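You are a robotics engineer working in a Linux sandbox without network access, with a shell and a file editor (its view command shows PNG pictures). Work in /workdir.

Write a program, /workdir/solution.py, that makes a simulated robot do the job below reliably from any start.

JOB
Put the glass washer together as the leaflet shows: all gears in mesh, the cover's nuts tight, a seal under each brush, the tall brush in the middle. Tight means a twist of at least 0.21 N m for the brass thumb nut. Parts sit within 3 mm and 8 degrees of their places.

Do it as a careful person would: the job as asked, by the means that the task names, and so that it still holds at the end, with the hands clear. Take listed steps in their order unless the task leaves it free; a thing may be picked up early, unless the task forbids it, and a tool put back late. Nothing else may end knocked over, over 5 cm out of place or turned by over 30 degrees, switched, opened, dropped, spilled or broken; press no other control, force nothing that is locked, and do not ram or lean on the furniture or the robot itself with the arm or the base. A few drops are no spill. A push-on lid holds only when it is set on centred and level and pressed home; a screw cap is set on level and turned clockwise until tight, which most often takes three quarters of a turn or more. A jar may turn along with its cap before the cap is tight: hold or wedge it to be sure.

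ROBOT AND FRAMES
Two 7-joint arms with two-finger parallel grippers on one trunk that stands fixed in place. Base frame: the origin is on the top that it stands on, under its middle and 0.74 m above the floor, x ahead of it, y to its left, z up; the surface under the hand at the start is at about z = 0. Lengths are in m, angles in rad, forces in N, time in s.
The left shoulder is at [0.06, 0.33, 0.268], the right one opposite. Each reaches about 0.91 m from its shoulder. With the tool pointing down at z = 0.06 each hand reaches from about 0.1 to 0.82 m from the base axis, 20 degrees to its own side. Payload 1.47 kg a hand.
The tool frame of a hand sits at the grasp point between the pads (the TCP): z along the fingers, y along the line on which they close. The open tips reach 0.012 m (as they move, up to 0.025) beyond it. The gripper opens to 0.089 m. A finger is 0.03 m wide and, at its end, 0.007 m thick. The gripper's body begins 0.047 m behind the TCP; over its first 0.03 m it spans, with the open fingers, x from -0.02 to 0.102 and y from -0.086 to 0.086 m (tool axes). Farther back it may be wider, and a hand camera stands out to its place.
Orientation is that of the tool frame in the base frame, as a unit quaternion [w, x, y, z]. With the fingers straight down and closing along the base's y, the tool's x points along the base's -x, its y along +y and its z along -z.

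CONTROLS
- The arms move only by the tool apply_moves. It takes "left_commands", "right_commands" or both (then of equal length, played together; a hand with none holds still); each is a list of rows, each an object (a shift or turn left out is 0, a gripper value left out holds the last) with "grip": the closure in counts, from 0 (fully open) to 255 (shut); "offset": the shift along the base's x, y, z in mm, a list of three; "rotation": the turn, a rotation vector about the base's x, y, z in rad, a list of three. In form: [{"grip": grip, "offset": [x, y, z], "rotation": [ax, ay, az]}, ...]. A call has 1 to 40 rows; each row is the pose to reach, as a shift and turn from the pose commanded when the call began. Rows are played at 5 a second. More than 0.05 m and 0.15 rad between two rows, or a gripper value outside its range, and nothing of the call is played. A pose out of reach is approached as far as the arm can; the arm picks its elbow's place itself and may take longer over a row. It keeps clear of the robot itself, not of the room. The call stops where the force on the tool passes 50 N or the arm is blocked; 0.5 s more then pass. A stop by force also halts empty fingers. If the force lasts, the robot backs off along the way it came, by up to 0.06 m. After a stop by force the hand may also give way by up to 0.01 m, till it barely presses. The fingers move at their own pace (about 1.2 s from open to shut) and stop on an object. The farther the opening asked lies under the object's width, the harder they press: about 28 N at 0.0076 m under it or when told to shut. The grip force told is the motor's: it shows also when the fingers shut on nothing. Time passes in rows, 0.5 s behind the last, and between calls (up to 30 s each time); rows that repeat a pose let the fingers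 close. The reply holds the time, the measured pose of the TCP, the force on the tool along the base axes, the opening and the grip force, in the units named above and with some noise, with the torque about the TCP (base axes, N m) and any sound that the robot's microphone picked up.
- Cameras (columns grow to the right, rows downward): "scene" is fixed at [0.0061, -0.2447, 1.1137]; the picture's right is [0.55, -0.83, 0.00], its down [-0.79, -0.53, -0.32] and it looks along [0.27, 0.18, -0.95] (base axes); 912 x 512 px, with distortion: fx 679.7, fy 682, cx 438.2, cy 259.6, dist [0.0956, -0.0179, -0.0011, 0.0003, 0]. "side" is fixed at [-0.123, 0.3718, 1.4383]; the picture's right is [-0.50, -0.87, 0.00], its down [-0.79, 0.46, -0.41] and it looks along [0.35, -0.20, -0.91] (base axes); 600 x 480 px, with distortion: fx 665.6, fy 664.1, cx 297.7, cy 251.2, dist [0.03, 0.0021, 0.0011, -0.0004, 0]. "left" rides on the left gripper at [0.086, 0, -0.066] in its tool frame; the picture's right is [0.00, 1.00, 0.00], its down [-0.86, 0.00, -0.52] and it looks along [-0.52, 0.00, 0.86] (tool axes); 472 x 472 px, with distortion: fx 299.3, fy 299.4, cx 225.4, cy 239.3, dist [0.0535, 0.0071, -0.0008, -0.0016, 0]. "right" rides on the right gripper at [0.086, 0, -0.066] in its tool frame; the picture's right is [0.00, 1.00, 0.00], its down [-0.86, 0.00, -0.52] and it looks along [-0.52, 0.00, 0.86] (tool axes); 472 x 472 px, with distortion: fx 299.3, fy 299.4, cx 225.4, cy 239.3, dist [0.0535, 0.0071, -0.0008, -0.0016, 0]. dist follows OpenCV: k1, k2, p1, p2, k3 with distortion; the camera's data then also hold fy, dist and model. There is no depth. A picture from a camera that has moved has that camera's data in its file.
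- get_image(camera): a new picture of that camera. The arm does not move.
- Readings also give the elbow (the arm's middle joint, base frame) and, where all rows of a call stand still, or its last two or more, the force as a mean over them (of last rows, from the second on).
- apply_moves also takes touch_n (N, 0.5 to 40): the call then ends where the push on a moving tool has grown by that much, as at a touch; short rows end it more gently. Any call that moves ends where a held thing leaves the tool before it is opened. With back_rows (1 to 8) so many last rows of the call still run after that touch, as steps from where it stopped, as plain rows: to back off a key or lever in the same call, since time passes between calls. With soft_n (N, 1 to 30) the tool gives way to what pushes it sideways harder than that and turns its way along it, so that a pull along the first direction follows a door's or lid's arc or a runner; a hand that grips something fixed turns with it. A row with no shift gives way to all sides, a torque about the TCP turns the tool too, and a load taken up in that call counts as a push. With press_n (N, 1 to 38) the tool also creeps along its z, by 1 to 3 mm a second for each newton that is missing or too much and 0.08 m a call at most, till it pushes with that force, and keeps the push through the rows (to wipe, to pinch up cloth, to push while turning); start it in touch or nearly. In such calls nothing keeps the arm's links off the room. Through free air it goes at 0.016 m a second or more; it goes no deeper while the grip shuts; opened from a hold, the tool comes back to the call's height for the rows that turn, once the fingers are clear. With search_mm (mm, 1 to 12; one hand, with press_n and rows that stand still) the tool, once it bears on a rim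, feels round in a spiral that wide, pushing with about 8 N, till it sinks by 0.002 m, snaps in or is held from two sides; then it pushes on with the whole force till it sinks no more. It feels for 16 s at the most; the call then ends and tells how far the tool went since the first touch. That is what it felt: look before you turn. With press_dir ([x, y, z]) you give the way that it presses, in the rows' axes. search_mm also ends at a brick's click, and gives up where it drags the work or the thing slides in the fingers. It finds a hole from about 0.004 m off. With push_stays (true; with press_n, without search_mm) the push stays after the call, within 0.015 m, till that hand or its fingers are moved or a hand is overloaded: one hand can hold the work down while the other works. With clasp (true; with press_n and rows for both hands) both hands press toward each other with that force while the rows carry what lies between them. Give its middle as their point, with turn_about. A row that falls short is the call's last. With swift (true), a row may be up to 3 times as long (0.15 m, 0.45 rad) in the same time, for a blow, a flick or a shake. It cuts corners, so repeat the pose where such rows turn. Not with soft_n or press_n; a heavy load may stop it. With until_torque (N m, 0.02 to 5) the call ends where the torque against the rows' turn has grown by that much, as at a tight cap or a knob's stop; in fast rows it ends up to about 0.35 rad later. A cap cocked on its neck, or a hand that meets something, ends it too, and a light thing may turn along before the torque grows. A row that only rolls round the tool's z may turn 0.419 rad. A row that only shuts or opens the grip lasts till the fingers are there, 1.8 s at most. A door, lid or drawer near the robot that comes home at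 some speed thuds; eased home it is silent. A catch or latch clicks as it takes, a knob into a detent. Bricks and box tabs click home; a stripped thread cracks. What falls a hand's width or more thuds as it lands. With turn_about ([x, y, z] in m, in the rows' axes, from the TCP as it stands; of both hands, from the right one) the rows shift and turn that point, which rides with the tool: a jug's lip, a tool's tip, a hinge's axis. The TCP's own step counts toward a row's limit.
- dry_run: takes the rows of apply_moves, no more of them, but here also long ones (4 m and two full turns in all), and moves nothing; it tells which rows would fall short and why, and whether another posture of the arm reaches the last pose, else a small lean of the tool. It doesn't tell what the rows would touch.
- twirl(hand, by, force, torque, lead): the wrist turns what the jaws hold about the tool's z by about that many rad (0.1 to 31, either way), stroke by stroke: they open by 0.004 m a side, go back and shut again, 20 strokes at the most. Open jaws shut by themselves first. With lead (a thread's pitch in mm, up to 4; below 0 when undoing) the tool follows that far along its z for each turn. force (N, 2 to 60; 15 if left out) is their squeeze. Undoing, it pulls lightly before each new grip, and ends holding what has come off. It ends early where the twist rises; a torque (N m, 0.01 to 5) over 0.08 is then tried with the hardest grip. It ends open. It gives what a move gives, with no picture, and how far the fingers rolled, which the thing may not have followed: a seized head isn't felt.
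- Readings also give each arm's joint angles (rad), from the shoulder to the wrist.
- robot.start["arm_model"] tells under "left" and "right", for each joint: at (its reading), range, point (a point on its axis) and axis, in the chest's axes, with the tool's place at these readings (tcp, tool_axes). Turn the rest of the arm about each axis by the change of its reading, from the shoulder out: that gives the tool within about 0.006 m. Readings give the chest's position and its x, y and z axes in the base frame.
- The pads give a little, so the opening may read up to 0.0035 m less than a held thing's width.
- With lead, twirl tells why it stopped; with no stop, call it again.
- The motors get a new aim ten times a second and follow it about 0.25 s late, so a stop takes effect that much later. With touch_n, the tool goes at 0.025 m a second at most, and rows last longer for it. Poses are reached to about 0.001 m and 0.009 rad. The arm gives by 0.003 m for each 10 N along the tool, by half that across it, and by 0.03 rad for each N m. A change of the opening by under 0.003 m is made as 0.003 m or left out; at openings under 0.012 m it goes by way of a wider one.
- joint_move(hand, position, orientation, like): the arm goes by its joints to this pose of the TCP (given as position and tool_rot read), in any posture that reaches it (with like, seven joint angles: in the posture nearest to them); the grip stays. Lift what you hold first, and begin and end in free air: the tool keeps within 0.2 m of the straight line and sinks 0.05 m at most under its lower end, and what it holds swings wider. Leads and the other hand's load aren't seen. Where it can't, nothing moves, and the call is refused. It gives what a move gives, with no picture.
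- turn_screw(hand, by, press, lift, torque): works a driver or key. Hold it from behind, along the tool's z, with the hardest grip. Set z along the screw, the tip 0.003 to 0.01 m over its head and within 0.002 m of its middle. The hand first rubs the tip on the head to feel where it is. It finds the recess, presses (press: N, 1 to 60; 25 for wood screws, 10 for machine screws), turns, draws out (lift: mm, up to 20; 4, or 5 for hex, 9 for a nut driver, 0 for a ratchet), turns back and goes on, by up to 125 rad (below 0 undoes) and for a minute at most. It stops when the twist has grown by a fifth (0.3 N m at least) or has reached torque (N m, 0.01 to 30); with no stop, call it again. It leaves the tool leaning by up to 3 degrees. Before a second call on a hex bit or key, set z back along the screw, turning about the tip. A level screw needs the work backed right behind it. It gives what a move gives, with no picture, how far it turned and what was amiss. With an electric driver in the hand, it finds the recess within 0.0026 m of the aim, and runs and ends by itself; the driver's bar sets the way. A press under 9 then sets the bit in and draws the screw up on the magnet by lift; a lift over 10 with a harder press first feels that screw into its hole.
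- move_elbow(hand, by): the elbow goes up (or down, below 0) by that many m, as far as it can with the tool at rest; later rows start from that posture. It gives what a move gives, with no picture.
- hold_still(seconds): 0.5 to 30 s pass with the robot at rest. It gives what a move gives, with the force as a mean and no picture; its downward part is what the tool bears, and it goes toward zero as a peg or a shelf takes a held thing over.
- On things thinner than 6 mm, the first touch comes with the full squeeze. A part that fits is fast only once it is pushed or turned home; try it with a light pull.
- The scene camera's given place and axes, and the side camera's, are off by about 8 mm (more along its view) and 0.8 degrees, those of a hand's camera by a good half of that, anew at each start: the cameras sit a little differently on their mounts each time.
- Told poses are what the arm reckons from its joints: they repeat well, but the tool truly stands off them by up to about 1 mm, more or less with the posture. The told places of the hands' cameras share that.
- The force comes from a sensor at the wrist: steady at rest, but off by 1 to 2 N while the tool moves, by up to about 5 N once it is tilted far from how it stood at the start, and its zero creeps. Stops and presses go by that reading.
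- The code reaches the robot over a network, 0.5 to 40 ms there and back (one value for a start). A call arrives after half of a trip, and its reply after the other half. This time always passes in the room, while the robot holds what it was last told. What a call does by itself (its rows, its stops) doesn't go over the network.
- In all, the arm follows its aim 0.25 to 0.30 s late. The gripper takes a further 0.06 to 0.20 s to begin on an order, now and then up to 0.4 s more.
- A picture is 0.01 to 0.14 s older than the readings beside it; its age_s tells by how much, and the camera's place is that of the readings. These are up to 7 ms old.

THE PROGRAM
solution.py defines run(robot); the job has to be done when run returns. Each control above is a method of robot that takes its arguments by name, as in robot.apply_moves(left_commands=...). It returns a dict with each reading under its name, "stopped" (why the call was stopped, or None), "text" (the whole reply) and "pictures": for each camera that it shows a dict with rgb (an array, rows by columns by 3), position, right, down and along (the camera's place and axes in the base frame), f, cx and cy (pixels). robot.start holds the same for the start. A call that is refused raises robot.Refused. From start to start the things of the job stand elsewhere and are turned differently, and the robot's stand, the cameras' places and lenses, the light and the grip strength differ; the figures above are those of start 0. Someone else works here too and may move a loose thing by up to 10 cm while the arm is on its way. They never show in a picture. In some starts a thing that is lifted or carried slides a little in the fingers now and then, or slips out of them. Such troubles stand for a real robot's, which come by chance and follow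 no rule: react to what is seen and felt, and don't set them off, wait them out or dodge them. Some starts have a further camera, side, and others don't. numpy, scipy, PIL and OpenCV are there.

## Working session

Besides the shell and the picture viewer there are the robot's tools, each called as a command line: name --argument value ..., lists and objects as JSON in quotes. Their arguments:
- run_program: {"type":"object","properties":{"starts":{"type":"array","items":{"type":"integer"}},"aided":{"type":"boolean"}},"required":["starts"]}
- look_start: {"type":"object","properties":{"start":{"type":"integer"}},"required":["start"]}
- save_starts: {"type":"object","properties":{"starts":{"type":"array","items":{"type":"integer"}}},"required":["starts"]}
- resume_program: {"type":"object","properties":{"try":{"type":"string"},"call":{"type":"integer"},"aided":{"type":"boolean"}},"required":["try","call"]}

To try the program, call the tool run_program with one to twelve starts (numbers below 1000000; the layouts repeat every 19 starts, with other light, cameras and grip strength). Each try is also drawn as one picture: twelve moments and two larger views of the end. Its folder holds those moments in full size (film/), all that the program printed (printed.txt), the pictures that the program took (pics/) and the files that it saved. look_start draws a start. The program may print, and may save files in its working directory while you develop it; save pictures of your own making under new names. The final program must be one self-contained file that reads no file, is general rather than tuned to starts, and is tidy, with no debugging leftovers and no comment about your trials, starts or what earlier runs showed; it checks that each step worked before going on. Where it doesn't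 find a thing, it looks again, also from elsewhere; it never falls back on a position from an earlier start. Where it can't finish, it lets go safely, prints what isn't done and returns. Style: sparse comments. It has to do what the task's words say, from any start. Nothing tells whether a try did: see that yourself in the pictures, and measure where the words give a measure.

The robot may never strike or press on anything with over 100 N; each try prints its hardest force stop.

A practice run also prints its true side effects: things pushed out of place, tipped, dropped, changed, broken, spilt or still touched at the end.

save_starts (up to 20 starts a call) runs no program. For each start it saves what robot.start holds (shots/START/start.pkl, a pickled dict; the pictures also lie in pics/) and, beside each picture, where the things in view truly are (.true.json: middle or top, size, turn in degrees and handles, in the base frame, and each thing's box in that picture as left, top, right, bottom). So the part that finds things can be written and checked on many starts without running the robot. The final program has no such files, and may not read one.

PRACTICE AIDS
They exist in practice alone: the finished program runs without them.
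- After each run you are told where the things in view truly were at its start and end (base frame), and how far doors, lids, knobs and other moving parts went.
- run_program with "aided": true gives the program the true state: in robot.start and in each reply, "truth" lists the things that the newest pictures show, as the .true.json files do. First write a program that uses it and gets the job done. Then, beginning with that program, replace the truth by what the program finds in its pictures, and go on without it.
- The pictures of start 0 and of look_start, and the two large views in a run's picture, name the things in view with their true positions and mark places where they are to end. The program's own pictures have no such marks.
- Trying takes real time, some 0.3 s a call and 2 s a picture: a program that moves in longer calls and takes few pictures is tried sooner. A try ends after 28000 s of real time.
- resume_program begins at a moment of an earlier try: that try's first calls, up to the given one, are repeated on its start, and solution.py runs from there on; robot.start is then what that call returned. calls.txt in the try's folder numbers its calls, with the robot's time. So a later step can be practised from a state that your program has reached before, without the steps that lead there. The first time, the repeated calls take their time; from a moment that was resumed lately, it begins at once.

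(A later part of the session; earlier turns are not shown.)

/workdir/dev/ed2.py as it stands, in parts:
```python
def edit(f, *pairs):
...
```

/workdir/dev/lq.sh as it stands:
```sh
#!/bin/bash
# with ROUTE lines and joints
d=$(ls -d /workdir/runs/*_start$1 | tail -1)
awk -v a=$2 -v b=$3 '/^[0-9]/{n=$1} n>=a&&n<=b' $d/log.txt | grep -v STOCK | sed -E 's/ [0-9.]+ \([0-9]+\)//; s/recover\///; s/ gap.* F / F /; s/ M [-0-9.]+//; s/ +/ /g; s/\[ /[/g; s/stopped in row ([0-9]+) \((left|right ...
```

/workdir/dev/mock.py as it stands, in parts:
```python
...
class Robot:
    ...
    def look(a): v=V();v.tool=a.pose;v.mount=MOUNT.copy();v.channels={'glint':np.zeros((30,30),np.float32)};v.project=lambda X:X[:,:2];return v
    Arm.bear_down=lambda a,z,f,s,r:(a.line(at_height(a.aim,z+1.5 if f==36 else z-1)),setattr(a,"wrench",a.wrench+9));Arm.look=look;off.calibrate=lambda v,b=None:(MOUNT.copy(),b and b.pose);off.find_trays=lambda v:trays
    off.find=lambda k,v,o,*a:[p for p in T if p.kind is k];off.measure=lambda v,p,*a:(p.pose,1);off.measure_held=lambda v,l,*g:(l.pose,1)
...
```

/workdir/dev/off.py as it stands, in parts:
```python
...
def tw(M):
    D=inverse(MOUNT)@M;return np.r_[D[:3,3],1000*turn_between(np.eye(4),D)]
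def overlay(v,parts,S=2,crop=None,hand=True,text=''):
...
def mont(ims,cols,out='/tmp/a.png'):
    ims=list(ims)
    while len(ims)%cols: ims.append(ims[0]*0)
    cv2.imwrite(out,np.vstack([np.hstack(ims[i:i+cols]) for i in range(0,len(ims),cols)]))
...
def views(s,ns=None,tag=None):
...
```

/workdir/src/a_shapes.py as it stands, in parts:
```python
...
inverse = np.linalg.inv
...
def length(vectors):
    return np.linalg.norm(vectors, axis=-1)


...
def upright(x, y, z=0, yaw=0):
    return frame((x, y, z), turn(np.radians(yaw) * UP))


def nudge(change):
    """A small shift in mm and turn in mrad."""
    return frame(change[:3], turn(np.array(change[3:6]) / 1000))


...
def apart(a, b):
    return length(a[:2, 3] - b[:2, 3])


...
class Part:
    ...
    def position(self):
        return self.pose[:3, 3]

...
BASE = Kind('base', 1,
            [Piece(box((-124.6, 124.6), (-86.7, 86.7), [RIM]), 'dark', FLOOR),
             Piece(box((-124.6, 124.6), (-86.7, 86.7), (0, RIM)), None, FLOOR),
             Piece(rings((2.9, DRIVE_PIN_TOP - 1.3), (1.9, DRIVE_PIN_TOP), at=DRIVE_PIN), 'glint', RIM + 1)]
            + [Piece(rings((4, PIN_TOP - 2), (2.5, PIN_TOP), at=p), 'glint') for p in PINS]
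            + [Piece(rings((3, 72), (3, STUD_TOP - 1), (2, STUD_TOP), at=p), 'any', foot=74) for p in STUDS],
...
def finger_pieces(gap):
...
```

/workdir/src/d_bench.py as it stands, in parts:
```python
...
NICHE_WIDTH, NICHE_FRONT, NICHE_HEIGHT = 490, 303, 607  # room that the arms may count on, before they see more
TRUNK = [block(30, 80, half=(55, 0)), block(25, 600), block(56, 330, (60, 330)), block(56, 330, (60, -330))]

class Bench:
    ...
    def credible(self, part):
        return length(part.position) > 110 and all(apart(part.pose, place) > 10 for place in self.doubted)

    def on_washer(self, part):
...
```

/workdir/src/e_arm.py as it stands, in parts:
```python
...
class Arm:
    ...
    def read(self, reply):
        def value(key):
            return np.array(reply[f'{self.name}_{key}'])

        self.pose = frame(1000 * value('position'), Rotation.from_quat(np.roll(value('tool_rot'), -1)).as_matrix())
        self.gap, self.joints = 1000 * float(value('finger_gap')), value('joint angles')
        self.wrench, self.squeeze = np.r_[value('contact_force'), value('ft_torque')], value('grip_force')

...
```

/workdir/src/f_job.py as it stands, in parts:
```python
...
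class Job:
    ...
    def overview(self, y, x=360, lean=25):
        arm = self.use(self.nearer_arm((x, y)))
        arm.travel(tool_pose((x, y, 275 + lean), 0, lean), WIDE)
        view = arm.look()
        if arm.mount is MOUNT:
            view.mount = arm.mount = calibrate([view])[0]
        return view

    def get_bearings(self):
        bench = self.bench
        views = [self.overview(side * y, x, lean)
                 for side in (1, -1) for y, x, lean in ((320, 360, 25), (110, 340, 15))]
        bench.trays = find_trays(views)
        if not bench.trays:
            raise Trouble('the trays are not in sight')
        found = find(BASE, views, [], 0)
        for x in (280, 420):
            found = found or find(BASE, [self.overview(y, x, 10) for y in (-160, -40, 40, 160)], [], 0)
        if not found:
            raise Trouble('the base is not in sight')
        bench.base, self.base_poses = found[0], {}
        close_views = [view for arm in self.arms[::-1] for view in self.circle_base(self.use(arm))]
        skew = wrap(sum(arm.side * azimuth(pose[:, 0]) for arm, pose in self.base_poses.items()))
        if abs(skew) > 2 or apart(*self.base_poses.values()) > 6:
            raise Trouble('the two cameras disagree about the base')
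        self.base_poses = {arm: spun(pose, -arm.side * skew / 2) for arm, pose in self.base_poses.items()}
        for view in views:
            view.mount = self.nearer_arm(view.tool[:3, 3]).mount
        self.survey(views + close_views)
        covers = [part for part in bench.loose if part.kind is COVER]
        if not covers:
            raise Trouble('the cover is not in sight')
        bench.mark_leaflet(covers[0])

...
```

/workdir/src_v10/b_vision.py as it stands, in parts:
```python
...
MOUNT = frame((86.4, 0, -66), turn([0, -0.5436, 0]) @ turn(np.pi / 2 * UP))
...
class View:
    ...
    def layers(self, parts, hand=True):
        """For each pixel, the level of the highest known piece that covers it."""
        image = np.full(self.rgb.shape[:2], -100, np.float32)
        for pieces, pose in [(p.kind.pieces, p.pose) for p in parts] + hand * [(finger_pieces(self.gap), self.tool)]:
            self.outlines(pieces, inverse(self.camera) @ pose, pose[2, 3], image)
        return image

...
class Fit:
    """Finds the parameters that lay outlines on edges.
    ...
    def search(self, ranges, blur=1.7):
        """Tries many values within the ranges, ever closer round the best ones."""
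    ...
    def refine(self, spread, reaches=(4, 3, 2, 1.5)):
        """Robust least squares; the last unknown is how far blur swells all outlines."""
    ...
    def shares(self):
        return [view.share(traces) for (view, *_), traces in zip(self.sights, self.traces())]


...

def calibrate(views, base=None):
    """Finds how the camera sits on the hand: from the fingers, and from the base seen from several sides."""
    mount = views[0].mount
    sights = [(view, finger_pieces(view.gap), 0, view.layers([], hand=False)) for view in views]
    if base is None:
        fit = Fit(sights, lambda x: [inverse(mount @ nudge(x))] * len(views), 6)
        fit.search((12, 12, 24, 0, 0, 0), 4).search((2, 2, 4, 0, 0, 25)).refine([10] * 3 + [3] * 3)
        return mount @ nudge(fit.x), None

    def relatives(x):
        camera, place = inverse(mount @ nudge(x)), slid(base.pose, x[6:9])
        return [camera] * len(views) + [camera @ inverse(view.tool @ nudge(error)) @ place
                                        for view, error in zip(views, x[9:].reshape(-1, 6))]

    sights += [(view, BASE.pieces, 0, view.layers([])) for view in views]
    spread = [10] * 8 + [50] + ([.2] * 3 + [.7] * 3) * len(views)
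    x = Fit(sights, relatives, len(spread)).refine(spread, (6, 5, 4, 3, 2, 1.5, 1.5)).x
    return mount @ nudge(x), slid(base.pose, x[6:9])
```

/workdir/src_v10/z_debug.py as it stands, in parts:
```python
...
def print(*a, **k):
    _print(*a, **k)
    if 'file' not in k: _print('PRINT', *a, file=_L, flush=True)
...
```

run_program --starts '[243,244,245,246,247,248,249,251,252,253]' --aided true

```text
start 243: the program ran to its end; ended at 400 s after 248 calls; force stops 0; side effects: none; picture: runs/034_start243/film.png
truly, at the start (base frame, m): glass washer base middle [0.233, 0.019, 0.044], turned -176.0 degrees; gear cover middle [0.36, 0.308, 0.016], turned -95.0 degrees; orange drive pinion middle [0.29, -0.371, 0.013], turned -86.0 degrees; white brush gear middle [0.189, -0.191, 0.048], turned -86.0 degrees; shaft seal middle [0.347, -0.163, 0.01], turned -86.0 degrees; short brush middle [0.165, 0.419, 0.06], turned 84.0 degrees; white brush gear middle [0.195, -0.284, 0.048], turned -86.0 degrees; shaft seal middle [0.351, -0.218, 0.01], turned -86.0 degrees; short brush middle [0.201, 0.322, 0.06], turned -95.0 degrees; white brush gear middle [0.138, -0.483, 0.043], turned -62.0 degrees; shaft seal middle [0.354, -0.273, 0.01], turned -86.0 degrees; short brush middle [0.193, 0.23, 0.06], turned -95.0 degrees; white brush gear middle [0.278, -0.185, 0.048], turned -86.0 degrees; shaft seal middle [0.358, -0.328, 0.01], turned -86.0 degrees; short brush middle [0.418, -0.169, 0.06], turned -86.0 degrees; white brush gear middle [0.284, -0.278, 0.048], turned -86.0 degrees
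truly, at the end (base frame, m): glass washer base middle [0.233, 0.019, 0.044], turned -176.0 degrees; gear cover middle [0.234, 0.018, 0.079], turned -176.0 degrees; orange drive pinion middle [0.29, -0.371, 0.013], turned -86.0 degrees; white brush gear middle [0.271, 0.063, 0.093], turned -56.0 degrees; shaft seal middle [0.347, -0.163, 0.01], turned -86.0 degrees; short brush middle [0.165, 0.419, 0.06], turned 84.0 degrees; white brush gear middle [0.233, 0.019, 0.093], turned -44.0 degrees; shaft seal middle [0.351, -0.218, 0.01], turned -86.0 degrees; short brush middle [0.201, 0.322, 0.06], turned -95.0 degrees; white brush gear middle [0.195, -0.025, 0.093], turned -112.0 degrees; shaft seal middle [0.354, -0.273, 0.01], turned -86.0 degrees; short brush middle [0.193, 0.23, 0.06], turned -95.0 degrees; white brush gear middle [0.19, 0.057, 0.093], turned -56.0 degrees; shaft seal middle [0.358, -0.328, 0.01], turned -86.0 degrees; short brush middle [0.418, -0.169, 0.06], turned -86.0 degrees; white brush gear middle [0.277, -0.019, 0.093], turned 4.0 degrees
MODE 1
6 X cover 0
6 the left arm has no clear way
6 the left arm has no clear way
6 the right arm has no clear way
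GAVE UP
sim 400 s, real 584 s, cpu 73 s

start 244: the program ran to its end; ended at 306 s after 176 calls; force stops 0; side effects: none; picture: runs/034_start244/film.png
truly, at the start (base frame, m): glass washer base middle [0.34, -0.074, 0.044], turned -95.0 degrees; gear cover middle [0.415, 0.219, 0.016], turned -90.0 degrees; orange drive pinion middle [0.33, -0.484, 0.013], turned -90.0 degrees; white brush gear middle [0.24, -0.298, 0.048], turned -90.0 degrees; shaft seal middle [0.4, -0.281, 0.01], turned -90.0 degrees; short brush middle [0.09, 0.207, 0.055], turned 55.0 degrees; white brush gear middle [0.24, -0.391, 0.048], turned -90.0 degrees; shaft seal middle [0.4, -0.336, 0.01], turned -90.0 degrees; short brush middle [0.283, 0.283, 0.06], turned 93.0 degrees; white brush gear middle [0.221, -0.585, 0.043], turned -95.0 degrees; shaft seal middle [0.4, -0.391, 0.01], turned -90.0 degrees; short brush middle [0.255, 0.127, 0.06], turned -90.0 degrees; white brush gear middle [0.33, -0.298, 0.048], turned -90.0 degrees; shaft seal middle [0.4, -0.446, 0.01], turned -90.0 degrees; short brush middle [0.47, -0.291, 0.06], turned -90.0 degrees; white brush gear middle [0.33, -0.391, 0.048], turned -90.0 degrees
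truly, at the end (base frame, m): glass washer base middle [0.34, -0.074, 0.044], turned -95.0 degrees; gear cover middle [0.415, 0.219, 0.016], turned -90.0 degrees; orange drive pinion middle [0.366, -0.231, 0.011], turned -14.0 degrees; white brush gear middle [0.24, -0.298, 0.048], turned -90.0 degrees; shaft seal middle [0.4, -0.281, 0.01], turned -90.0 degrees; short brush middle [0.09, 0.207, 0.055], turned 55.0 degrees; white brush gear middle [0.24, -0.391, 0.048], turned -90.0 degrees; shaft seal middle [0.4, -0.336, 0.01], turned -90.0 degrees; short brush middle [0.283, 0.283, 0.06], turned 93.0 degrees; white brush gear middle [0.221, -0.585, 0.043], turned -95.0 degrees; shaft seal middle [0.4, -0.391, 0.01], turned -90.0 degrees; short brush middle [0.255, 0.127, 0.06], turned -90.0 degrees; white brush gear middle [0.332, -0.294, 0.048], turned -80.0 degrees; shaft seal middle [0.4, -0.446, 0.01], turned -90.0 degrees; short brush middle [0.47, -0.291, 0.06], turned -90.0 degrees; white brush gear middle [0.33, -0.391, 0.048], turned -90.0 degrees
MODE 0
n the hand met something at the nut
nut upright
0 X pinion 35
0 the hand met something at the pinion
0 the hand met something at the pinion
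0 the hand met something at the pinion
GAVE UP
sim 306 s, real 466 s, cpu 54 s

start 245: the program ran to its end; ended at 1276 s after 640 calls; force stops 0; side effects: none; picture: runs/034_start245/film.png
truly, at the start (base frame, m): glass washer base middle [0.283, 0.009, 0.044], turned 154.0 degrees; gear cover middle [0.399, 0.32, 0.016], turned -91.0 degrees; orange drive pinion middle [0.33, -0.384, 0.013], turned -90.0 degrees; white brush gear middle [0.24, -0.198, 0.048], turned -90.0 degrees; shaft seal middle [0.4, -0.181, 0.01], turned -90.0 degrees; short brush middle [0.205, 0.422, 0.06], turned 23.0 degrees; white brush gear middle [0.24, -0.291, 0.048], turned -90.0 degrees; shaft seal middle [0.4, -0.236, 0.01], turned -90.0 degrees; short brush middle [0.239, 0.322, 0.06], turned -91.0 degrees; white brush gear middle [0.246, -0.482, 0.043], turned -124.0 degrees; shaft seal middle [0.4, -0.291, 0.01], turned -90.0 degrees; short brush middle [0.238, 0.23, 0.06], turned -91.0 degrees; white brush gear middle [0.33, -0.198, 0.048], turned -90.0 degrees; shaft seal middle [0.4, -0.346, 0.01], turned -90.0 degrees; short brush middle [0.47, -0.191, 0.06], turned -90.0 degrees; white brush gear middle [0.33, -0.291, 0.048], turned -90.0 degrees
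truly, at the end (base frame, m): glass washer base middle [0.283, 0.009, 0.044], turned 154.0 degrees; gear cover middle [0.399, 0.32, 0.016], turned -91.0 degrees; orange drive pinion middle [0.185, 0.013, 0.058], turned -109.0 degrees; white brush gear middle [0.24, -0.198, 0.048], turned -90.0 degrees; shaft seal middle [0.4, -0.181, 0.01], turned -90.0 degrees; short brush middle [0.205, 0.422, 0.06], turned 23.0 degrees; white brush gear middle [0.283, 0.01, 0.093], turned -21.0 degrees; shaft seal middle [0.4, -0.236, 0.01], turned -90.0 degrees; short brush middle [0.239, 0.322, 0.06], turned -91.0 degrees; white brush gear middle [0.228, -0.009, 0.093], turned -76.0 degrees; shaft seal middle [0.4, -0.291, 0.01], turned -90.0 degrees; short brush middle [0.238, 0.23, 0.06], turned -91.0 degrees; white brush gear middle [0.338, -0.065, 0.07], turned 53.0 degrees; shaft seal middle [0.4, -0.346, 0.01], turned -90.0 degrees; short brush middle [0.47, -0.191, 0.06], turned -90.0 degrees; white brush gear middle [0.302, -0.046, 0.093], turned -21.0 degrees
MODE 0
n the nut lay upside down
nut upright
0 X pinion 35
2 X gear 0
4 X gear 15
4 the hand met something at the gear
4 the fingers missed the gear
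4 the hand met something at the gear
GAVE UP
sim 1276 s, real 2011 s, cpu 594 s

start 246: the program crashed; ended at 355 s after 241 calls; force stops 0; side effects: none; picture: runs/034_start246/film.png
truly, at the start (base frame, m): glass washer base middle [0.359, 0.131, 0.044], turned 175.0 degrees; gear cover middle [0.391, 0.458, 0.016], turned -81.0 degrees; orange drive pinion middle [0.355, -0.276, 0.013], turned -88.0 degrees; white brush gear middle [0.258, -0.094, 0.048], turned -88.0 degrees; shaft seal middle [0.418, -0.071, 0.01], turned -88.0 degrees; short brush middle [0.138, 0.494, 0.055], turned -27.0 degrees; white brush gear middle [0.262, -0.187, 0.048], turned -88.0 degrees; shaft seal middle [0.42, -0.126, 0.01], turned -88.0 degrees; short brush middle [0.233, 0.432, 0.06], turned -81.0 degrees; white brush gear middle [0.265, -0.28, 0.048], turned -88.0 degrees; shaft seal middle [0.422, -0.181, 0.01], turned -88.0 degrees; short brush middle [0.248, 0.341, 0.06], turned -81.0 degrees; white brush gear middle [0.348, -0.09, 0.048], turned -88.0 degrees; shaft seal middle [0.424, -0.236, 0.01], turned -88.0 degrees; short brush middle [0.488, -0.078, 0.06], turned -88.0 degrees; white brush gear middle [0.352, -0.183, 0.048], turned -88.0 degrees
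truly, at the end (base frame, m): glass washer base middle [0.359, 0.131, 0.044], turned 175.0 degrees; gear cover middle [0.391, 0.458, 0.016], turned -81.0 degrees; orange drive pinion middle [0.355, -0.276, 0.013], turned -88.0 degrees; white brush gear middle [0.258, -0.094, 0.048], turned -88.0 degrees; shaft seal middle [0.418, -0.071, 0.01], turned -88.0 degrees; short brush middle [0.138, 0.494, 0.055], turned -27.0 degrees; white brush gear middle [0.262, -0.187, 0.048], turned -88.0 degrees; shaft seal middle [0.42, -0.126, 0.01], turned -88.0 degrees; short brush middle [0.233, 0.432, 0.06], turned -81.0 degrees; white brush gear middle [0.265, -0.28, 0.048], turned -88.0 degrees; shaft seal middle [0.422, -0.181, 0.01], turned -88.0 degrees; short brush middle [0.248, 0.341, 0.06], turned -81.0 degrees; white brush gear middle [0.348, -0.09, 0.048], turned -88.0 degrees; shaft seal middle [0.424, -0.236, 0.01], turned -88.0 degrees; short brush middle [0.488, -0.078, 0.06], turned -88.0 degrees; white brush gear middle [0.352, -0.183, 0.048], turned -88.0 degrees
Setback: the base is not where it was
Setback: the base is not where it was
Setback: the base is not where it was
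Setback: the base is not where it was
Setback: the base is not where it was
Setback: the base is not where it was
Setback: the base is not where it was
sim 355 s, real 372 s, cpu 33 s
Traceback (most recent call last):
  File "solution.py", line 1794, in run
    try: _run(robot)
         ~~~~^^^^^^^
  File "solution.py", line 1825, in _run
    job.persist(job.get_bearings)
    ~~~~~~~~~~~^^^^^^^^^^^^^^^^^^
  File "solution.py", line 1227, in persist
    raise Trouble('too many setbacks')
<run_path>.Trouble: too many setbacks

start 247: the program ran to its end; ended at 514 s after 317 calls; force stops 0; side effects: none; picture: runs/034_start247/film.png
truly, at the start (base frame, m): glass washer base middle [0.28, 0.054, 0.044], turned 173.0 degrees; gear cover middle [0.386, 0.338, 0.016], turned -85.0 degrees; orange drive pinion middle [0.319, -0.383, 0.013], turned -92.0 degrees; white brush gear middle [0.234, -0.194, 0.048], turned -92.0 degrees; shaft seal middle [0.394, -0.182, 0.01], turned -92.0 degrees; short brush middle [0.219, 0.416, 0.06], turned -85.0 degrees; white brush gear middle [0.232, -0.287, 0.048], turned -92.0 degrees; shaft seal middle [0.393, -0.237, 0.01], turned -92.0 degrees; short brush middle [0.227, 0.324, 0.06], turned -85.0 degrees; white brush gear middle [0.229, -0.38, 0.048], turned -92.0 degrees; shaft seal middle [0.392, -0.292, 0.01], turned -92.0 degrees; short brush middle [0.235, 0.233, 0.06], turned -85.0 degrees; white brush gear middle [0.324, -0.197, 0.048], turned -92.0 degrees; shaft seal middle [0.39, -0.347, 0.01], turned -92.0 degrees; short brush middle [0.464, -0.194, 0.06], turned -92.0 degrees; white brush gear middle [0.322, -0.29, 0.048], turned -92.0 degrees
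truly, at the end (base frame, m): glass washer base middle [0.28, 0.056, 0.044], turned 174.0 degrees; gear cover middle [0.281, 0.056, 0.079], turned 174.0 degrees; orange drive pinion middle [0.319, -0.383, 0.013], turned -92.0 degrees; white brush gear middle [0.244, 0.101, 0.093], turned -36.0 degrees; shaft seal middle [0.394, -0.182, 0.01], turned -92.0 degrees; short brush middle [0.219, 0.416, 0.06], turned -85.0 degrees; white brush gear middle [0.28, 0.056, 0.093], turned -24.0 degrees; shaft seal middle [0.393, -0.237, 0.01], turned -92.0 degrees; short brush middle [0.227, 0.324, 0.06], turned -85.0 degrees; white brush gear middle [0.235, 0.019, 0.093], turned -1.0 degrees; shaft seal middle [0.392, -0.292, 0.01], turned -92.0 degrees; short brush middle [0.235, 0.233, 0.06], turned -85.0 degrees; white brush gear middle [0.325, 0.092, 0.093], turned -66.0 degrees; shaft seal middle [0.39, -0.347, 0.01], turned -92.0 degrees; short brush middle [0.464, -0.194, 0.06], turned -92.0 degrees; white brush gear middle [0.316, 0.011, 0.093], turned -36.0 degrees
MODE 1
6 X cover 0
7 X nut 0
7 the nut slipped out of the hand
7 the nut slipped out of the hand
7 the nut slipped out of the hand
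GAVE UP
sim 514 s, real 1144 s, cpu 297 s

start 248: the program ran to its end; ended at 669 s after 413 calls; force stops 0; side effects: none; picture: runs/034_start248/film.png
truly, at the start (base frame, m): glass washer base middle [0.307, 0.024, 0.044], turned 163.0 degrees; gear cover middle [0.418, 0.332, 0.016], turned -89.0 degrees; orange drive pinion middle [0.337, -0.367, 0.013], turned -84.0 degrees; white brush gear middle [0.228, -0.192, 0.048], turned -84.0 degrees; shaft seal middle [0.386, -0.158, 0.01], turned -84.0 degrees; short brush middle [0.256, 0.42, 0.06], turned -89.0 degrees; white brush gear middle [0.238, -0.284, 0.048], turned -84.0 degrees; shaft seal middle [0.392, -0.213, 0.01], turned -84.0 degrees; short brush middle [0.258, 0.328, 0.06], turned -89.0 degrees; white brush gear middle [0.165, -0.435, 0.043], turned -6.0 degrees; shaft seal middle [0.397, -0.268, 0.01], turned -84.0 degrees; short brush middle [0.261, 0.236, 0.06], turned -89.0 degrees; white brush gear middle [0.318, -0.182, 0.048], turned -84.0 degrees; shaft seal middle [0.403, -0.322, 0.01], turned -84.0 degrees; short brush middle [0.457, -0.161, 0.06], turned -84.0 degrees; white brush gear middle [0.328, -0.275, 0.048], turned -84.0 degrees
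truly, at the end (base frame, m): glass washer base middle [0.306, 0.023, 0.044], turned 162.0 degrees; gear cover middle [0.307, 0.023, 0.079], turned 162.0 degrees; orange drive pinion middle [0.337, -0.367, 0.013], turned -84.0 degrees; white brush gear middle [0.358, 0.05, 0.093], turned -78.0 degrees; shaft seal middle [0.386, -0.158, 0.01], turned -84.0 degrees; short brush middle [0.256, 0.42, 0.06], turned -89.0 degrees; white brush gear middle [0.306, 0.023, 0.093], turned -35.0 degrees; shaft seal middle [0.392, -0.213, 0.01], turned -84.0 degrees; short brush middle [0.258, 0.328, 0.06], turned -89.0 degrees; white brush gear middle [0.254, -0.004, 0.093], turned 46.0 degrees; shaft seal middle [0.397, -0.268, 0.01], turned -84.0 degrees; short brush middle [0.261, 0.236, 0.06], turned -89.0 degrees; white brush gear middle [0.279, 0.075, 0.093], turned -48.0 degrees; shaft seal middle [0.255, -0.004, 0.078], turned -11.0 degrees; short brush middle [0.457, -0.161, 0.06], turned -84.0 degrees; white brush gear middle [0.333, -0.029, 0.093], turned -48.0 degrees
MODE 1
6 X cover 15
7 X nut 0
9 X seal 6
sim 669 s, real 1564 s, cpu 295 s

start 249: the program ran to its end; ended at 432 s after 242 calls; force stops 0; side effects: none; picture: runs/034_start249/film.png
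truly, at the start (base frame, m): glass washer base middle [0.273, 0.015, 0.044], turned 5.0 degrees; gear cover middle [0.409, 0.307, 0.016], turned -90.0 degrees; orange drive pinion middle [0.342, -0.374, 0.013], turned -87.0 degrees; white brush gear middle [0.242, -0.193, 0.048], turned -87.0 degrees; shaft seal middle [0.401, -0.167, 0.01], turned -87.0 degrees; short brush middle [0.209, 0.431, 0.06], turned 123.0 degrees; white brush gear middle [0.247, -0.286, 0.048], turned -87.0 degrees; shaft seal middle [0.404, -0.222, 0.01], turned -87.0 degrees; short brush middle [0.249, 0.307, 0.06], turned -90.0 degrees; white brush gear middle [0.203, -0.474, 0.043], turned -127.0 degrees; shaft seal middle [0.407, -0.277, 0.01], turned -87.0 degrees; short brush middle [0.249, 0.215, 0.06], turned -90.0 degrees; white brush gear middle [0.332, -0.188, 0.048], turned -87.0 degrees; shaft seal middle [0.41, -0.332, 0.01], turned -87.0 degrees; short brush middle [0.471, -0.173, 0.06], turned -87.0 degrees; white brush gear middle [0.337, -0.281, 0.048], turned -87.0 degrees
truly, at the end (base frame, m): glass washer base middle [0.273, 0.015, 0.044], turned 5.0 degrees; gear cover middle [0.274, 0.016, 0.079], turned -175.0 degrees; orange drive pinion middle [0.342, -0.374, 0.013], turned -87.0 degrees; white brush gear middle [0.235, -0.029, 0.093], turned -27.0 degrees; shaft seal middle [0.401, -0.167, 0.01], turned -87.0 degrees; short brush middle [0.209, 0.431, 0.06], turned 123.0 degrees; white brush gear middle [0.273, 0.015, 0.093], turned -12.0 degrees; shaft seal middle [0.404, -0.222, 0.01], turned -87.0 degrees; short brush middle [0.249, 0.307, 0.06], turned -90.0 degrees; white brush gear middle [0.31, 0.06, 0.093], turned -80.0 degrees; shaft seal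 middle [0.407, -0.277, 0.01], turned -87.0 degrees; short brush middle [0.249, 0.215, 0.06], turned -90.0 degrees; white brush gear middle [0.317, -0.022, 0.093], turned -55.0 degrees; shaft seal middle [0.41, -0.332, 0.01], turned -87.0 degrees; short brush middle [0.471, -0.173, 0.06], turned -87.0 degrees; white brush gear middle [0.229, 0.053, 0.093], turned -25.0 degrees
MODE 1
6 X cover 0
6 the cover is not where it was seen
6 the right arm has no clear way
6 the right arm has no clear way
GAVE UP
sim 432 s, real 1016 s, cpu 292 s

start 251: the program ran to its end; ended at 340 s after 189 calls; force stops 1, the hardest at 77 N; side effects: none; picture: runs/034_start251/film.png
truly, at the start (base frame, m): glass washer base middle [0.308, 0.003, 0.044], turned -178.0 degrees; gear cover middle [0.364, 0.276, 0.016], turned -89.0 degrees; orange drive pinion middle [0.267, -0.439, 0.013], turned -91.0 degrees; white brush gear middle [0.179, -0.251, 0.048], turned -91.0 degrees; shaft seal middle [0.34, -0.236, 0.01], turned -91.0 degrees; short brush middle [0.186, 0.397, 0.06], turned 175.0 degrees; white brush gear middle [0.178, -0.344, 0.048], turned -91.0 degrees; shaft seal middle [0.339, -0.291, 0.01], turned -91.0 degrees; short brush middle [0.204, 0.273, 0.06], turned -89.0 degrees; white brush gear middle [0.168, -0.446, 0.048], turned -23.0 degrees; shaft seal middle [0.338, -0.346, 0.01], turned -91.0 degrees; short brush middle [0.206, 0.181, 0.06], turned -89.0 degrees; white brush gear middle [0.269, -0.253, 0.048], turned -91.0 degrees; shaft seal middle [0.338, -0.401, 0.01], turned -91.0 degrees; short brush middle [0.409, -0.247, 0.06], turned -91.0 degrees; white brush gear middle [0.268, -0.346, 0.048], turned -91.0 degrees
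truly, at the end (base frame, m): glass washer base middle [0.308, 0.003, 0.044], turned -178.0 degrees; gear cover middle [0.364, 0.276, 0.016], turned -89.0 degrees; orange drive pinion middle [0.236, -0.163, 0.016], turned -91.0 degrees; white brush gear middle [0.16, -0.237, 0.048], turned -82.0 degrees; shaft seal middle [0.317, -0.199, 0.01], turned -82.0 degrees; short brush middle [0.186, 0.397, 0.06], turned 175.0 degrees; white brush gear middle [0.172, -0.329, 0.048], turned -82.0 degrees; shaft seal middle [0.324, -0.253, 0.01], turned -82.0 degrees; short brush middle [0.204, 0.273, 0.06], turned -89.0 degrees; white brush gear middle [0.176, -0.431, 0.048], turned -14.0 degrees; shaft seal middle [0.332, -0.307, 0.01], turned -82.0 degrees; short brush middle [0.206, 0.181, 0.06], turned -89.0 degrees; white brush gear middle [0.249, -0.225, 0.048], turned -82.0 degrees; shaft seal middle [0.339, -0.362, 0.01], turned -82.0 degrees; short brush middle [0.388, -0.199, 0.06], turned -87.0 degrees; white brush gear middle [0.262, -0.317, 0.048], turned -82.0 degrees
MODE 0
n stopped (right hand): the force on the tool passed
n stopped in row 4 (right hand): the arm was blocked
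n stopped in row 4 (right hand): the arm was blocked
n stopped in row 4 (right hand): the arm was blocked
n stopped in row 4 (right hand): the arm was blocked
0 the pinion is not where it was seen
0 X pinion 35
0 the hand met something at the pinion
0 the hand met something at the pinion
GAVE UP
sim 340 s, real 571 s, cpu 69 s

start 252: the program ran to its end; ended at 740 s after 419 calls; force stops 0; side effects: none; picture: runs/034_start252/film.png
truly, at the start (base frame, m): glass washer base middle [0.28, -0.069, 0.044], turned 15.0 degrees; gear cover middle [0.419, 0.213, 0.016], turned -89.0 degrees; orange drive pinion middle [0.371, -0.463, 0.013], turned -83.0 degrees; white brush gear middle [0.259, -0.288, 0.048], turned -83.0 degrees; shaft seal middle [0.416, -0.253, 0.01], turned -83.0 degrees; short brush middle [0.12, 0.211, 0.055], turned 5.0 degrees; white brush gear middle [0.27, -0.381, 0.048], turned -83.0 degrees; shaft seal middle [0.423, -0.307, 0.01], turned -83.0 degrees; short brush middle [0.259, 0.211, 0.06], turned -89.0 degrees; white brush gear middle [0.156, -0.517, 0.043], turned -168.0 degrees; shaft seal middle [0.429, -0.362, 0.01], turned -83.0 degrees; short brush middle [0.26, 0.119, 0.06], turned -89.0 degrees; white brush gear middle [0.349, -0.278, 0.048], turned -83.0 degrees; shaft seal middle [0.436, -0.417, 0.01], turned -83.0 degrees; short brush middle [0.487, -0.254, 0.06], turned -83.0 degrees; white brush gear middle [0.36, -0.37, 0.048], turned -83.0 degrees
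truly, at the end (base frame, m): glass washer base middle [0.28, -0.069, 0.044], turned 15.0 degrees; gear cover middle [0.419, 0.213, 0.016], turned -89.0 degrees; orange drive pinion middle [0.356, -0.006, 0.058], turned -69.0 degrees; white brush gear middle [0.252, -0.119, 0.093], turned 173.0 degrees; shaft seal middle [0.416, -0.253, 0.01], turned -83.0 degrees; short brush middle [0.12, 0.211, 0.055], turned 5.0 degrees; white brush gear middle [0.281, -0.069, 0.093], turned -10.0 degrees; shaft seal middle [0.423, -0.307, 0.01], turned -83.0 degrees; short brush middle [0.259, 0.211, 0.06], turned -89.0 degrees; white brush gear middle [0.31, -0.019, 0.093], turned -94.0 degrees; shaft seal middle [0.429, -0.362, 0.01], turned -83.0 degrees; short brush middle [0.26, 0.119, 0.06], turned -89.0 degrees; white brush gear middle [0.331, -0.098, 0.093], turned -38.0 degrees; shaft seal middle [0.436, -0.417, 0.01], turned -83.0 degrees; short brush middle [0.487, -0.254, 0.06], turned -83.0 degrees; white brush gear middle [0.23, -0.04, 0.093], turned -38.0 degrees
MODE 0
n the nut lay upside down
nut upright
0 X pinion 0
2 X gear 0
4 X gear 15
sim 740 s, real 1263 s, cpu 233 s

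start 253: the program ran to its end; ended at 1135 s after 590 calls; force stops 0; side effects: none; picture: runs/034_start253/film.png
truly, at the start (base frame, m): glass washer base middle [0.292, 0.15, 0.044], turned -88.0 degrees; gear cover middle [0.391, 0.464, 0.016], turned -88.0 degrees; orange drive pinion middle [0.327, -0.236, 0.013], turned -90.0 degrees; white brush gear middle [0.237, -0.05, 0.048], turned -90.0 degrees; shaft seal middle [0.396, -0.032, 0.01], turned -90.0 degrees; short brush middle [0.212, 0.587, 0.06], turned -5.0 degrees; white brush gear middle [0.237, -0.143, 0.048], turned -90.0 degrees; shaft seal middle [0.397, -0.087, 0.01], turned -90.0 degrees; short brush middle [0.231, 0.459, 0.06], turned -88.0 degrees; white brush gear middle [0.237, -0.236, 0.048], turned -90.0 degrees; shaft seal middle [0.397, -0.142, 0.01], turned -90.0 degrees; short brush middle [0.234, 0.368, 0.06], turned -88.0 degrees; white brush gear middle [0.327, -0.05, 0.048], turned -90.0 degrees; shaft seal middle [0.397, -0.197, 0.01], turned -90.0 degrees; short brush middle [0.466, -0.042, 0.06], turned -90.0 degrees; white brush gear middle [0.327, -0.143, 0.048], turned -90.0 degrees
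truly, at the end (base frame, m): glass washer base middle [0.292, 0.15, 0.044], turned -88.0 degrees; gear cover middle [0.391, 0.464, 0.016], turned -88.0 degrees; orange drive pinion middle [0.337, 0.062, 0.058], turned -26.0 degrees; white brush gear middle [0.25, 0.189, 0.093], turned -88.0 degrees; shaft seal middle [0.396, -0.032, 0.01], turned -90.0 degrees; short brush middle [0.212, 0.587, 0.06], turned -5.0 degrees; white brush gear middle [0.332, 0.193, 0.093], turned -58.0 degrees; shaft seal middle [0.397, -0.087, 0.01], turned -90.0 degrees; short brush middle [0.231, 0.459, 0.06], turned -88.0 degrees; white brush gear middle [0.335, 0.11, 0.093], turned -23.0 degrees; shaft seal middle [0.397, -0.142, 0.01], turned -90.0 degrees; short brush middle [0.234, 0.368, 0.06], turned -88.0 degrees; white brush gear middle [0.253, 0.107, 0.093], turned -88.0 degrees; shaft seal middle [0.397, -0.197, 0.01], turned -90.0 degrees; short brush middle [0.467, -0.042, 0.06], turned -90.0 degrees; white brush gear middle [0.292, 0.15, 0.093], turned -46.0 degrees
MODE 2
n the nut lay upside down
n stopped (right hand): the arm was blocked; the com
nut upright
0 X pinion 0
0 the hand met something at the pinion
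1 X gear 0
5 X gear 15
sim 1135 s, real 1731 s, cpu 317 s
```

```bash
cd /workdir/dev
echo 246; grep "MEASURE\|MOUNT\|PRINT" ../runs/034_start246/log.txt | sed -E 's/ +/ /g' | cut -c1-110 | head -12
echo 251; n=$(grep -m1 "force on the tool" ../runs/034_start251/log.txt | cut -d' ' -f1); W=170 ./lq.sh 251 $((n-3)) $((n+1)) | cut -c1-190; grep "RESCUE" ../runs/034_start251/log.txt | uniq | head -3
echo 253; n=$(grep -m1 "blocked" ../runs/034_start253/log.txt | cut -d' ' -f1); ./lq.sh 253 $((n-2)) $((n)) | cut -c1-190
echo 243; n=$(awk '/^[0-9]/{n=$1} /no clear way/{print n;exit}' ../runs/034_start243/log.txt); ./lq.sh 243 $((n-1)) $((n)) | cut -c1-190 | head -8; grep STOCK ../runs/034_start243/log.txt | tail -1 | sed -E 's/ (se|nu|sh|ta)\([^)]*\)//g'
```

```text
246
 MOUNT [-11.79 -8.19 -25.26] [-0.32 -1.16 0.64]
 MOUNT [-3.89 2.41 5.36] [-0.15 3.97 5.62]
 MEASURE 20 base slack 8 [370.28 129.18 0. ] moved [ -2.52 -10.46] -0.27 share 0.63
 MEASURE 24 base slack 8 [358.07 131.85 0. ] moved [-12.21 2.67] 0.20 share 0.95
 MEASURE 28 base slack 8 [360.28 131.79 0. ] moved [ 2.21 -0.06] -0.09 share 0.96
 MEASURE 32 base slack 8 [359.97 130.29 0. ] moved [-0.32 -1.5 ] -0.01 share 0.94
 MOUNT [-4.47 1.93 5.54] [-5.1 8.61 4.61]
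 MEASURE 37 base slack 8 [352.07 138.93 0. ] moved [-7.16 8.01] -0.13 share 0.49
PRINT Setback: the base is not where it was
 MEASURE 54 base slack 8 [374.06 129.21 0. ] moved [ 1.33 -10.17] -0.05 share 0.65
 MEASURE 58 base slack 8 [368.17 129.8 0. ] moved [-5.89 0.59] 0.11 share 0.59
 MEASURE 62 base slack 8 [359.26 130.76 0. ] moved [-8.91 0.96] -0.12 share 0.96
251
58 r turn_over/let_go/set_down/travel [409.2 -317.5 110.1] h-59.8/0.2 F [-0.1 0.5 -0.8] q [0. -0.21 0.04 2.64 0.01 0.71 1.07] st 0 
59 r turn_over/let_go/set_down/travel [387.3 -309.7 109.1] h-110.2/0.1 F [-0.2 0.2 -0.4] q [0.04 -0.28 0.02 2.71 0. 0.71 1.99] st 0 
60 r turn_over/let_go/set_down/travel [387. -309.7 73.5] h-110.1/0.1 F [-0.2 0.2 -0.3] q [0.04 -0.18 0.02 2.74 0. 0.57 1.98] st 0 
61 r turn_over/let_go/set_down/lower [386.8 -309.2 33.2] h-110.1/0.1 F [-1.1 0.4 0.9] q [0.04 -0.03 0.03 2.76 -0.01 0.41 1.99] st 0 STOP16: the force on the tool changed 
62 r turn_over/let_go/grip [386.8 -309.2 33.1] h-110.1/0.1 F [-0.5 0.5 0.4] q [0.04 -0.03 0.03 2.76 -0.01 0.41 1.99] st 0 
  RESCUE PLAN right 33.4 (-125, 55, 55)
  RESCUE PLAN right 36.8 (-35, 52, 165)
253
154 r let_go [433.6 -132. 210.3] h-140.2/-35.1 F [0.7 0. -0.7] q [2.71 0.68 -2.24 2.67 1.27 0.65 1.98] st 0 
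 ROUTE hazard 59.1 stops 3
155 r track_washer/overview/use/park/travel [433.9 -131.5 309.8] h-140.2/-34.9 F [0.3 0.5 -0.9] q [2.68 0.82 -2.43 2.51 1.01 0.93 2.18] st 0 
156 r track_washer/overview/use/park/travel [312. -88.6 331.6] h-22.5/-19.8 F [0.6 -0.1 -0.3] q [1.17 -0.24 -0.5 1.95 0.14 1.68 1.11] st 122 stopped (right hand): the arm was blocked; the co
243
213 l survey/overview/travel [470.4 277.4 300.3] h0.0/25.0 F [0.6 0.5 0. ] q [0.14 -0.54 0.01 2.48 -0.09 0.76 0.2 ] st 0 
214 l survey/overview [470.4 277.4 300.3] h-0.0/25.0 F [0.5 0.5 0.2] q [0.14 -0.54 0.01 2.49 -0.09 0.76 0.2 ] st 0 
 PLAN left cover [-86.77 194.23 0. ] 16.4 -15
 ROUTE hazard 330.6 stops 3
PRINT 6 the left arm has no clear way
  STOCK None pi(290,-370,5) co(-86,194,0)
```

```bash
cd /workdir/dev && grep "MEASURE\|MOUNT" ../runs/034_start246/log.txt | sed -E 's/ +/ /g' | awk '/MOUNT/{m=$0;getline; print m; print}' | cut -c1-100 | sed -n 3,8p
n=$(grep -m1 "passed" ../runs/034_start251/log.txt | cut -d' ' -f1); ./lq.sh 251 $((n-3)) $((n)) | cut -c1-190
./py <<'E'
import re
V=views(246,[7,8,9,10,11,12,13,14,15,16,37]);print({n:(v.hand,round(v.gap,1)) for n,v in V.items()})
v=V[min(V)];w=V[37];ims=[overlay(v,[],1,text='first'),overlay(w,[Part(BASE,upright(359,131,0,175))],1,text='37')]
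for u in V.values():
    if u.hand=='left':
        u.mount=MOUNT;print(u.n,tw(calibrate([u])[0]))
mont(ims,2)
A=[]
for f in glob.glob('/workdir/runs/0[123]*/log.txt'):
    m=re.findall(r'MOUNT \[([^\]]*)\]',open(f).read())
    if len(m)>=4:
        m=[np.array(x.split(),float) for x in m];A+=[(length(m[0]-m[3]),f[14:-8],m[0],m[3]),(length(m[1]-m[2]),f[14:-8],m[1],m[2])]
A.sort(key=lambda a:-a[0]);print(len(A));[print(*a) for a in A[:6]]
print(np.percentile(abs(np.array([a[3] for a in A])),[50,90,99,100],0))
E
```

```text
 MOUNT [-4.47 1.93 5.54] [-5.1 8.61 4.61]
 MEASURE 37 base slack 8 [352.07 138.93 0. ] moved [-7.16 8.01] -0.13 share 0.49
 MOUNT [-4.57 1.87 5.5 ] [-4.95 9.07 4.1 ]
 MEASURE 71 base slack 8 [352.33 138.98 0. ] moved [-6.87 8.31] -0.17 share 0.48
 MOUNT [-4.49 1.93 5.52] [-5. 8.89 4.69]
 MEASURE 105 base slack 8 [352.43 138.81 0. ] moved [-6.69 7.93] -0.16 share 0.46
76 r turn_over/stand_up/let_go/set_down/lower [367.2 -304.1 34.5] h164.9/-38.1 F [-0.3 1.2 0.1] q [0.05 -0.13 0.07 2.91 -2.42 0.35 -0.38] st 0 STOP13: the force on the tool changed by as muc
77 r turn_over/stand_up/let_go/grip [367.2 -304.1 34.4] h164.9/-38.1 F [-0.1 1.2 -0.5] q [0.05 -0.13 0.07 2.91 -2.42 0.35 -0.38] st 0 
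78 r turn_over/stand_up/let_go [366.8 -304.2 143.9] h164.6/-38.2 F [0.1 1.4 -0.1] q [-0.86 -0.84 0.73 2.91 -1.94 -0.47 -0.85] st 0 
 RESCUE PLAN right 36.8 (-35, 52, 165)
 RESCUE PLAN right 36.8 (-35, 52, 165)
 ROUTE hazard 21.6 stops 2
79 r turn_over/stand_up/take/travel [449. -395.2 130.1] h170.9/25.4 F [9.8 -1.7 0. ] q [-0.66 0.33 0.66 1.98 -0.36 1.44 -2.74] st 0 stopped (right hand): the force on the tool passed its lim
PRINT n stopped (right hand): the force on the tool passed
{7: ('left', 88.8), 10: ('left', 88.8), 14: ('right', 88.8), 37: ('left', 88.8)}
7 [-11.79  -8.19 -25.26  -0.32  -1.16   0.64]
10 [-3.1   0.14 -3.44 -0.38 -2.58  0.88]
37 [-3.06  0.16 -3.48 -0.26 -2.49  0.81]
334
33.15885402121129 034_start246 [-11.79  -8.19 -25.26] [-4.57  1.87  5.5 ]
2.5777703543954416 029_start309 [-3.05  7.42  1.23] [-2.28  5.96  3.21]
2.4802822420039212 012_start38 [-0.44  3.24  7.82] [-2.26  1.99  8.95]
1.7140011668607464 013_start53 [-2.77 -0.42 -2.41] [-3.92 -1.65 -2.09]
1.5635216659835576 024_start116 [-0.69 -2.77  3.8 ] [-0.07 -1.66  2.89]
1.246515142306743 019_start60 [-0.47  4.63 -1.88] [-1.66  4.27 -1.97]
[[ 1.73  1.88  3.27]
 [ 4.29  4.49  8.87]
 [ 6.75  6.79 12.75]
 [ 9.66  7.73 15.73]]
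```

View /tmp/a.png

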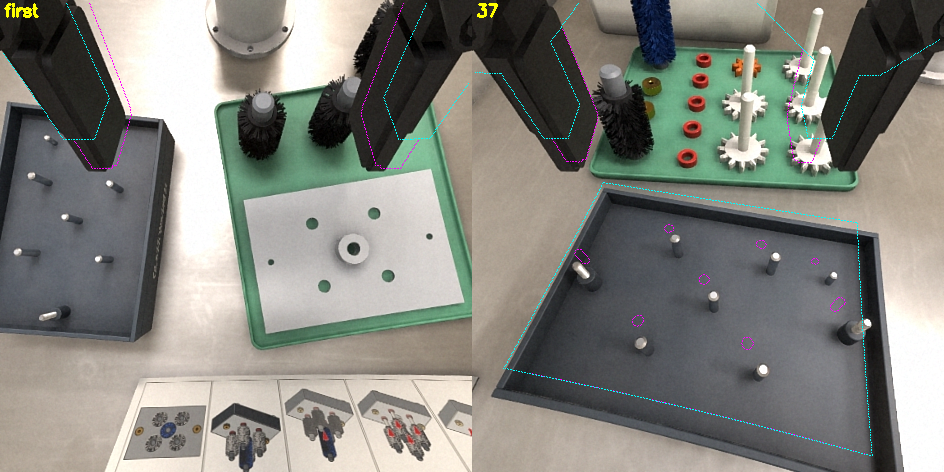

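```bash
cd /workdir/dev && python - <<'E'
from ed2 import *
s=open('../src/b_vision.py').read()
a=s.index('def calibrate(');b=s.index('    def relatives(x):')
s=s[:a]+'''def finger_sights(views):
    return [(view, finger_pieces(view.gap), 0, view.layers([], hand=False)) for view in views]


def rough_mount(views):
    """How the camera sits on the hand, from the fingers seen before several backgrounds."""
    def fitted(some):
        return Fit(finger_sights(some), lambda x: [inverse(MOUNT @ nudge(x))] * len(some), 6)

    fits = [fitted(views) for _ in views]
    for fit, view in zip(fits, views):
        fit.x = fitted([view]).search((12, 12, 24, 0, 0, 0), 4).x
        fit.search((2, 2, 4, 0, 0, 25)).refine([10] * 3 + [3] * 3)
    return MOUNT @ nudge(max(fits, key=lambda fit: sum(fit.shares())).x)


def calibrate(views, base):
    """Refines the camera's mount and the pose of the base, which is seen from several sides."""
    mount, sights = views[0].mount, finger_sights(views)

'''+s[b:]
open('../src/b_vision.py','w').write(s)
edit('f_job.py',
("""        view = arm.look()
        if arm.mount is MOUNT:
            view.mount = arm.mount = calibrate([view])[0]
        return view
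""","""        return arm.look()

    def first_look(self, arm):
        views = [arm.look(), self.overview(320 * arm.side), self.overview(110 * arm.side, 340, 15)]
        arm.mount = rough_mount(views)
        for view in views:
            view.mount = arm.mount
        return views[1:]
"""),
("""        views = [self.overview(side * y, x, lean)
                 for side in (1, -1) for y, x, lean in ((320, 360, 25), (110, 340, 15))]
""","""        views = [view for arm in self.arms for view in self.first_look(arm)]
"""))
edit('d_bench.py',
("""        return length(part.position) > 110 and all(apart(part.pose, place) > 10 for place in self.doubted)
""","""        on_bench = part.position[0] - part.kind.radius > BENCH_EDGE and length(part.position) > 110
        return on_bench and all(apart(part.pose, place) > 10 for place in self.doubted)
"""),("TRUNK = [","BENCH_EDGE = -85\nTRUNK = ["))
E
sed -i 's/Arm.look=look;/Arm.look=look;off.rough_mount=lambda v:MOUNT.copy();/' mock.py
sed -n '/^class Fit/,/def refine/p' ../src/b_vision.py | head -40
cat > /tmp/t.py <<'E'
import re
A=[];t=time.time()
for f in sorted(glob.glob('/workdir/runs/02[479]*/log.txt')+glob.glob('/workdir/runs/03[34]*/log.txt'))[int(sys.argv[1])::2]:
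    m=[np.array(x.split(),float) for x in re.findall(r'MOUNT \[([^\]]*)\]',open(f).read())]
    V=list(views(f[:-8],range(30)).values())[:4]
    for vs,k in ((V[:2],3),(V[2:],2)):
        A.append((round(length(tw(rough_mount(vs))[:3]-m[k]),1),f[14:-8]))
A.sort();print(len(A),A[len(A)//2],A[-3:],(time.time()-t)/len(A))
E
(./py 0 < /tmp/t.py & ./py 1 < /tmp/t.py; wait) | sed 's/np.float64//g'
./lq.sh 253 146 153 | grep -v ROUTE | sed -E 's/ F \[[^]]*\]//' | cut -c1-150
cat ../runs/029_*/log.txt ../runs/027_*/log.txt | grep -oP ' q \[\K[^]]*' | awk '{a=$5<0?-$5:$5; b=$3<0?-$3:$3; print a,b}' | python -c "
import numpy as np,sys;A=np.loadtxt(sys.stdin);print(np.percentile(A,[50,90,99,99.8,100],0).T)"
```

```text
class Fit:
    """Finds the parameters that lay outlines on edges.

    A sight is (view, pieces, z, layers); relatives(parameters) gives each one's pose in its camera's frame.
    """

    def __init__(self, sights, relatives, count):
        self.sights, self.relatives, self.x = sights, relatives, np.zeros(count)

    def traces(self):
        return [view.traces(pieces, relative, z, layers)
                for (view, pieces, z, layers), relative in zip(self.sights, self.relatives(self.x))]

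    def flows(self):
        """Each trace with its view, and how its pixels move with each parameter."""
        nearby = [self.relatives(self.x + change / 100) for change in np.eye(len(self.x))]
        return [(view, trace, 100 * np.stack([view.pixels(carry(p, trace.points)) - trace.pixels for p in poses]))
                for (view, *_), traces, poses in zip(self.sights, self.traces(), zip(*nearby)) for trace in traces]

    def search(self, ranges, blur=1.7):
        """Tries many values within the ranges, ever closer round the best ones."""
        flows = [(view, Trace(t.contrast, t.points[::k], t.pixels[::k], t.normals[::k]), flow[:, ::k], k ** .5)
                 for view, t, flow in self.flows() for k in [len(t.points) // 150 + 1]]
        dice, best = np.random.default_rng(0), np.zeros((30, len(self.x)))
        for size, width, count in ((1, blur, 80), (.15, blur ** .5, 25), (.05, 1.1, 15)):
            trials = np.vstack([best, *(best + size * np.multiply(ranges, dice.uniform(-1, 1, (count, *best.shape))))])
            scores = sum(weight * np.tanh(view.steps(trace, np.tensordot(trials, flow, 1), width) / 15).sum(1)
                         for view, trace, flow, weight in flows)
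            best = trials[np.argsort(-scores * np.ones(len(trials)), kind='stable')[:30]]
        self.x = self.x + best[0]
        return self

    def refine(self, spread, reaches=(4, 3, 2, 1.5)):
58 ((0.5), '029_start314') [((0.9), '033_start231'), ((1.0), '027_start133'), ((9.3), '034_start246')] 0.21646049104887863
58 ((0.6), '027_start130') [((0.9), '029_start311'), ((0.9), '033_start226'), ((1.3), '024_start116')] 0.2173657540617318
146 r fetch/take/turn_over/stand_up/take/lift/rise [433. -119.2 103.8] h-15.0/51.8 q [0.79 0.03 0.02 2.59 -1.55 0.8 2.35] st 0 
147 r fetch/take/turn_over/stand_up/let_go/set_down/travel [432.8 -118.5 368.4] h-14.7/51.9 q [0.86 -0.48 0.02 2.36 -0.97 1.09 1.49] st 1 
148 r fetch/take/turn_over/stand_up/let_go/set_down/travel [371.4 -188.3 98.6] h-79.9/16.0 q [1.73 0.14 -1.2 2.36 -0.06 1.07 1.9 ] st 0 
149 r fetch/take/turn_over/stand_up/let_go/set_down/travel [433.8 -132. 368.2] h-140.3/-35.2 q [2.6 0.85 -2.49 2.37 0.96 1.11 2.23] st 0 
150 r fetch/take/turn_over/stand_up/let_go/set_down/travel [433.7 -131.3 67.9] h-140.2/-35.0 q [2.03 0.39 -1.42 2.62 2.05 0.4 1.23] st 0 
151 r fetch/take/turn_over/stand_up/let_go/set_down/lower [434.2 -131.4 34.7] h-140.2/-35.0 q [1.87 0.54 -1.25 2.6 2.19 0.53 1.17] st 0 STOP14: the fo
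152 r fetch/take/turn_over/stand_up/let_go/grip [434.2 -131.4 34.6] h-140.2/-35.0 q [1.87 0.54 -1.25 2.6 2.19 0.53 1.17] st 0 
153 r fetch/take/turn_over/stand_up/let_go [433.8 -131.3 144.2] h-140.2/-35.0 q [2.65 0.43 -2.06 2.68 1.54 0.39 1.71] st 0 
PRINT n the nut lay upside down
[[0.02  0.34  0.895 1.15  1.58 ]
 [0.04  0.4   1.07  1.48  2.02 ]]
```

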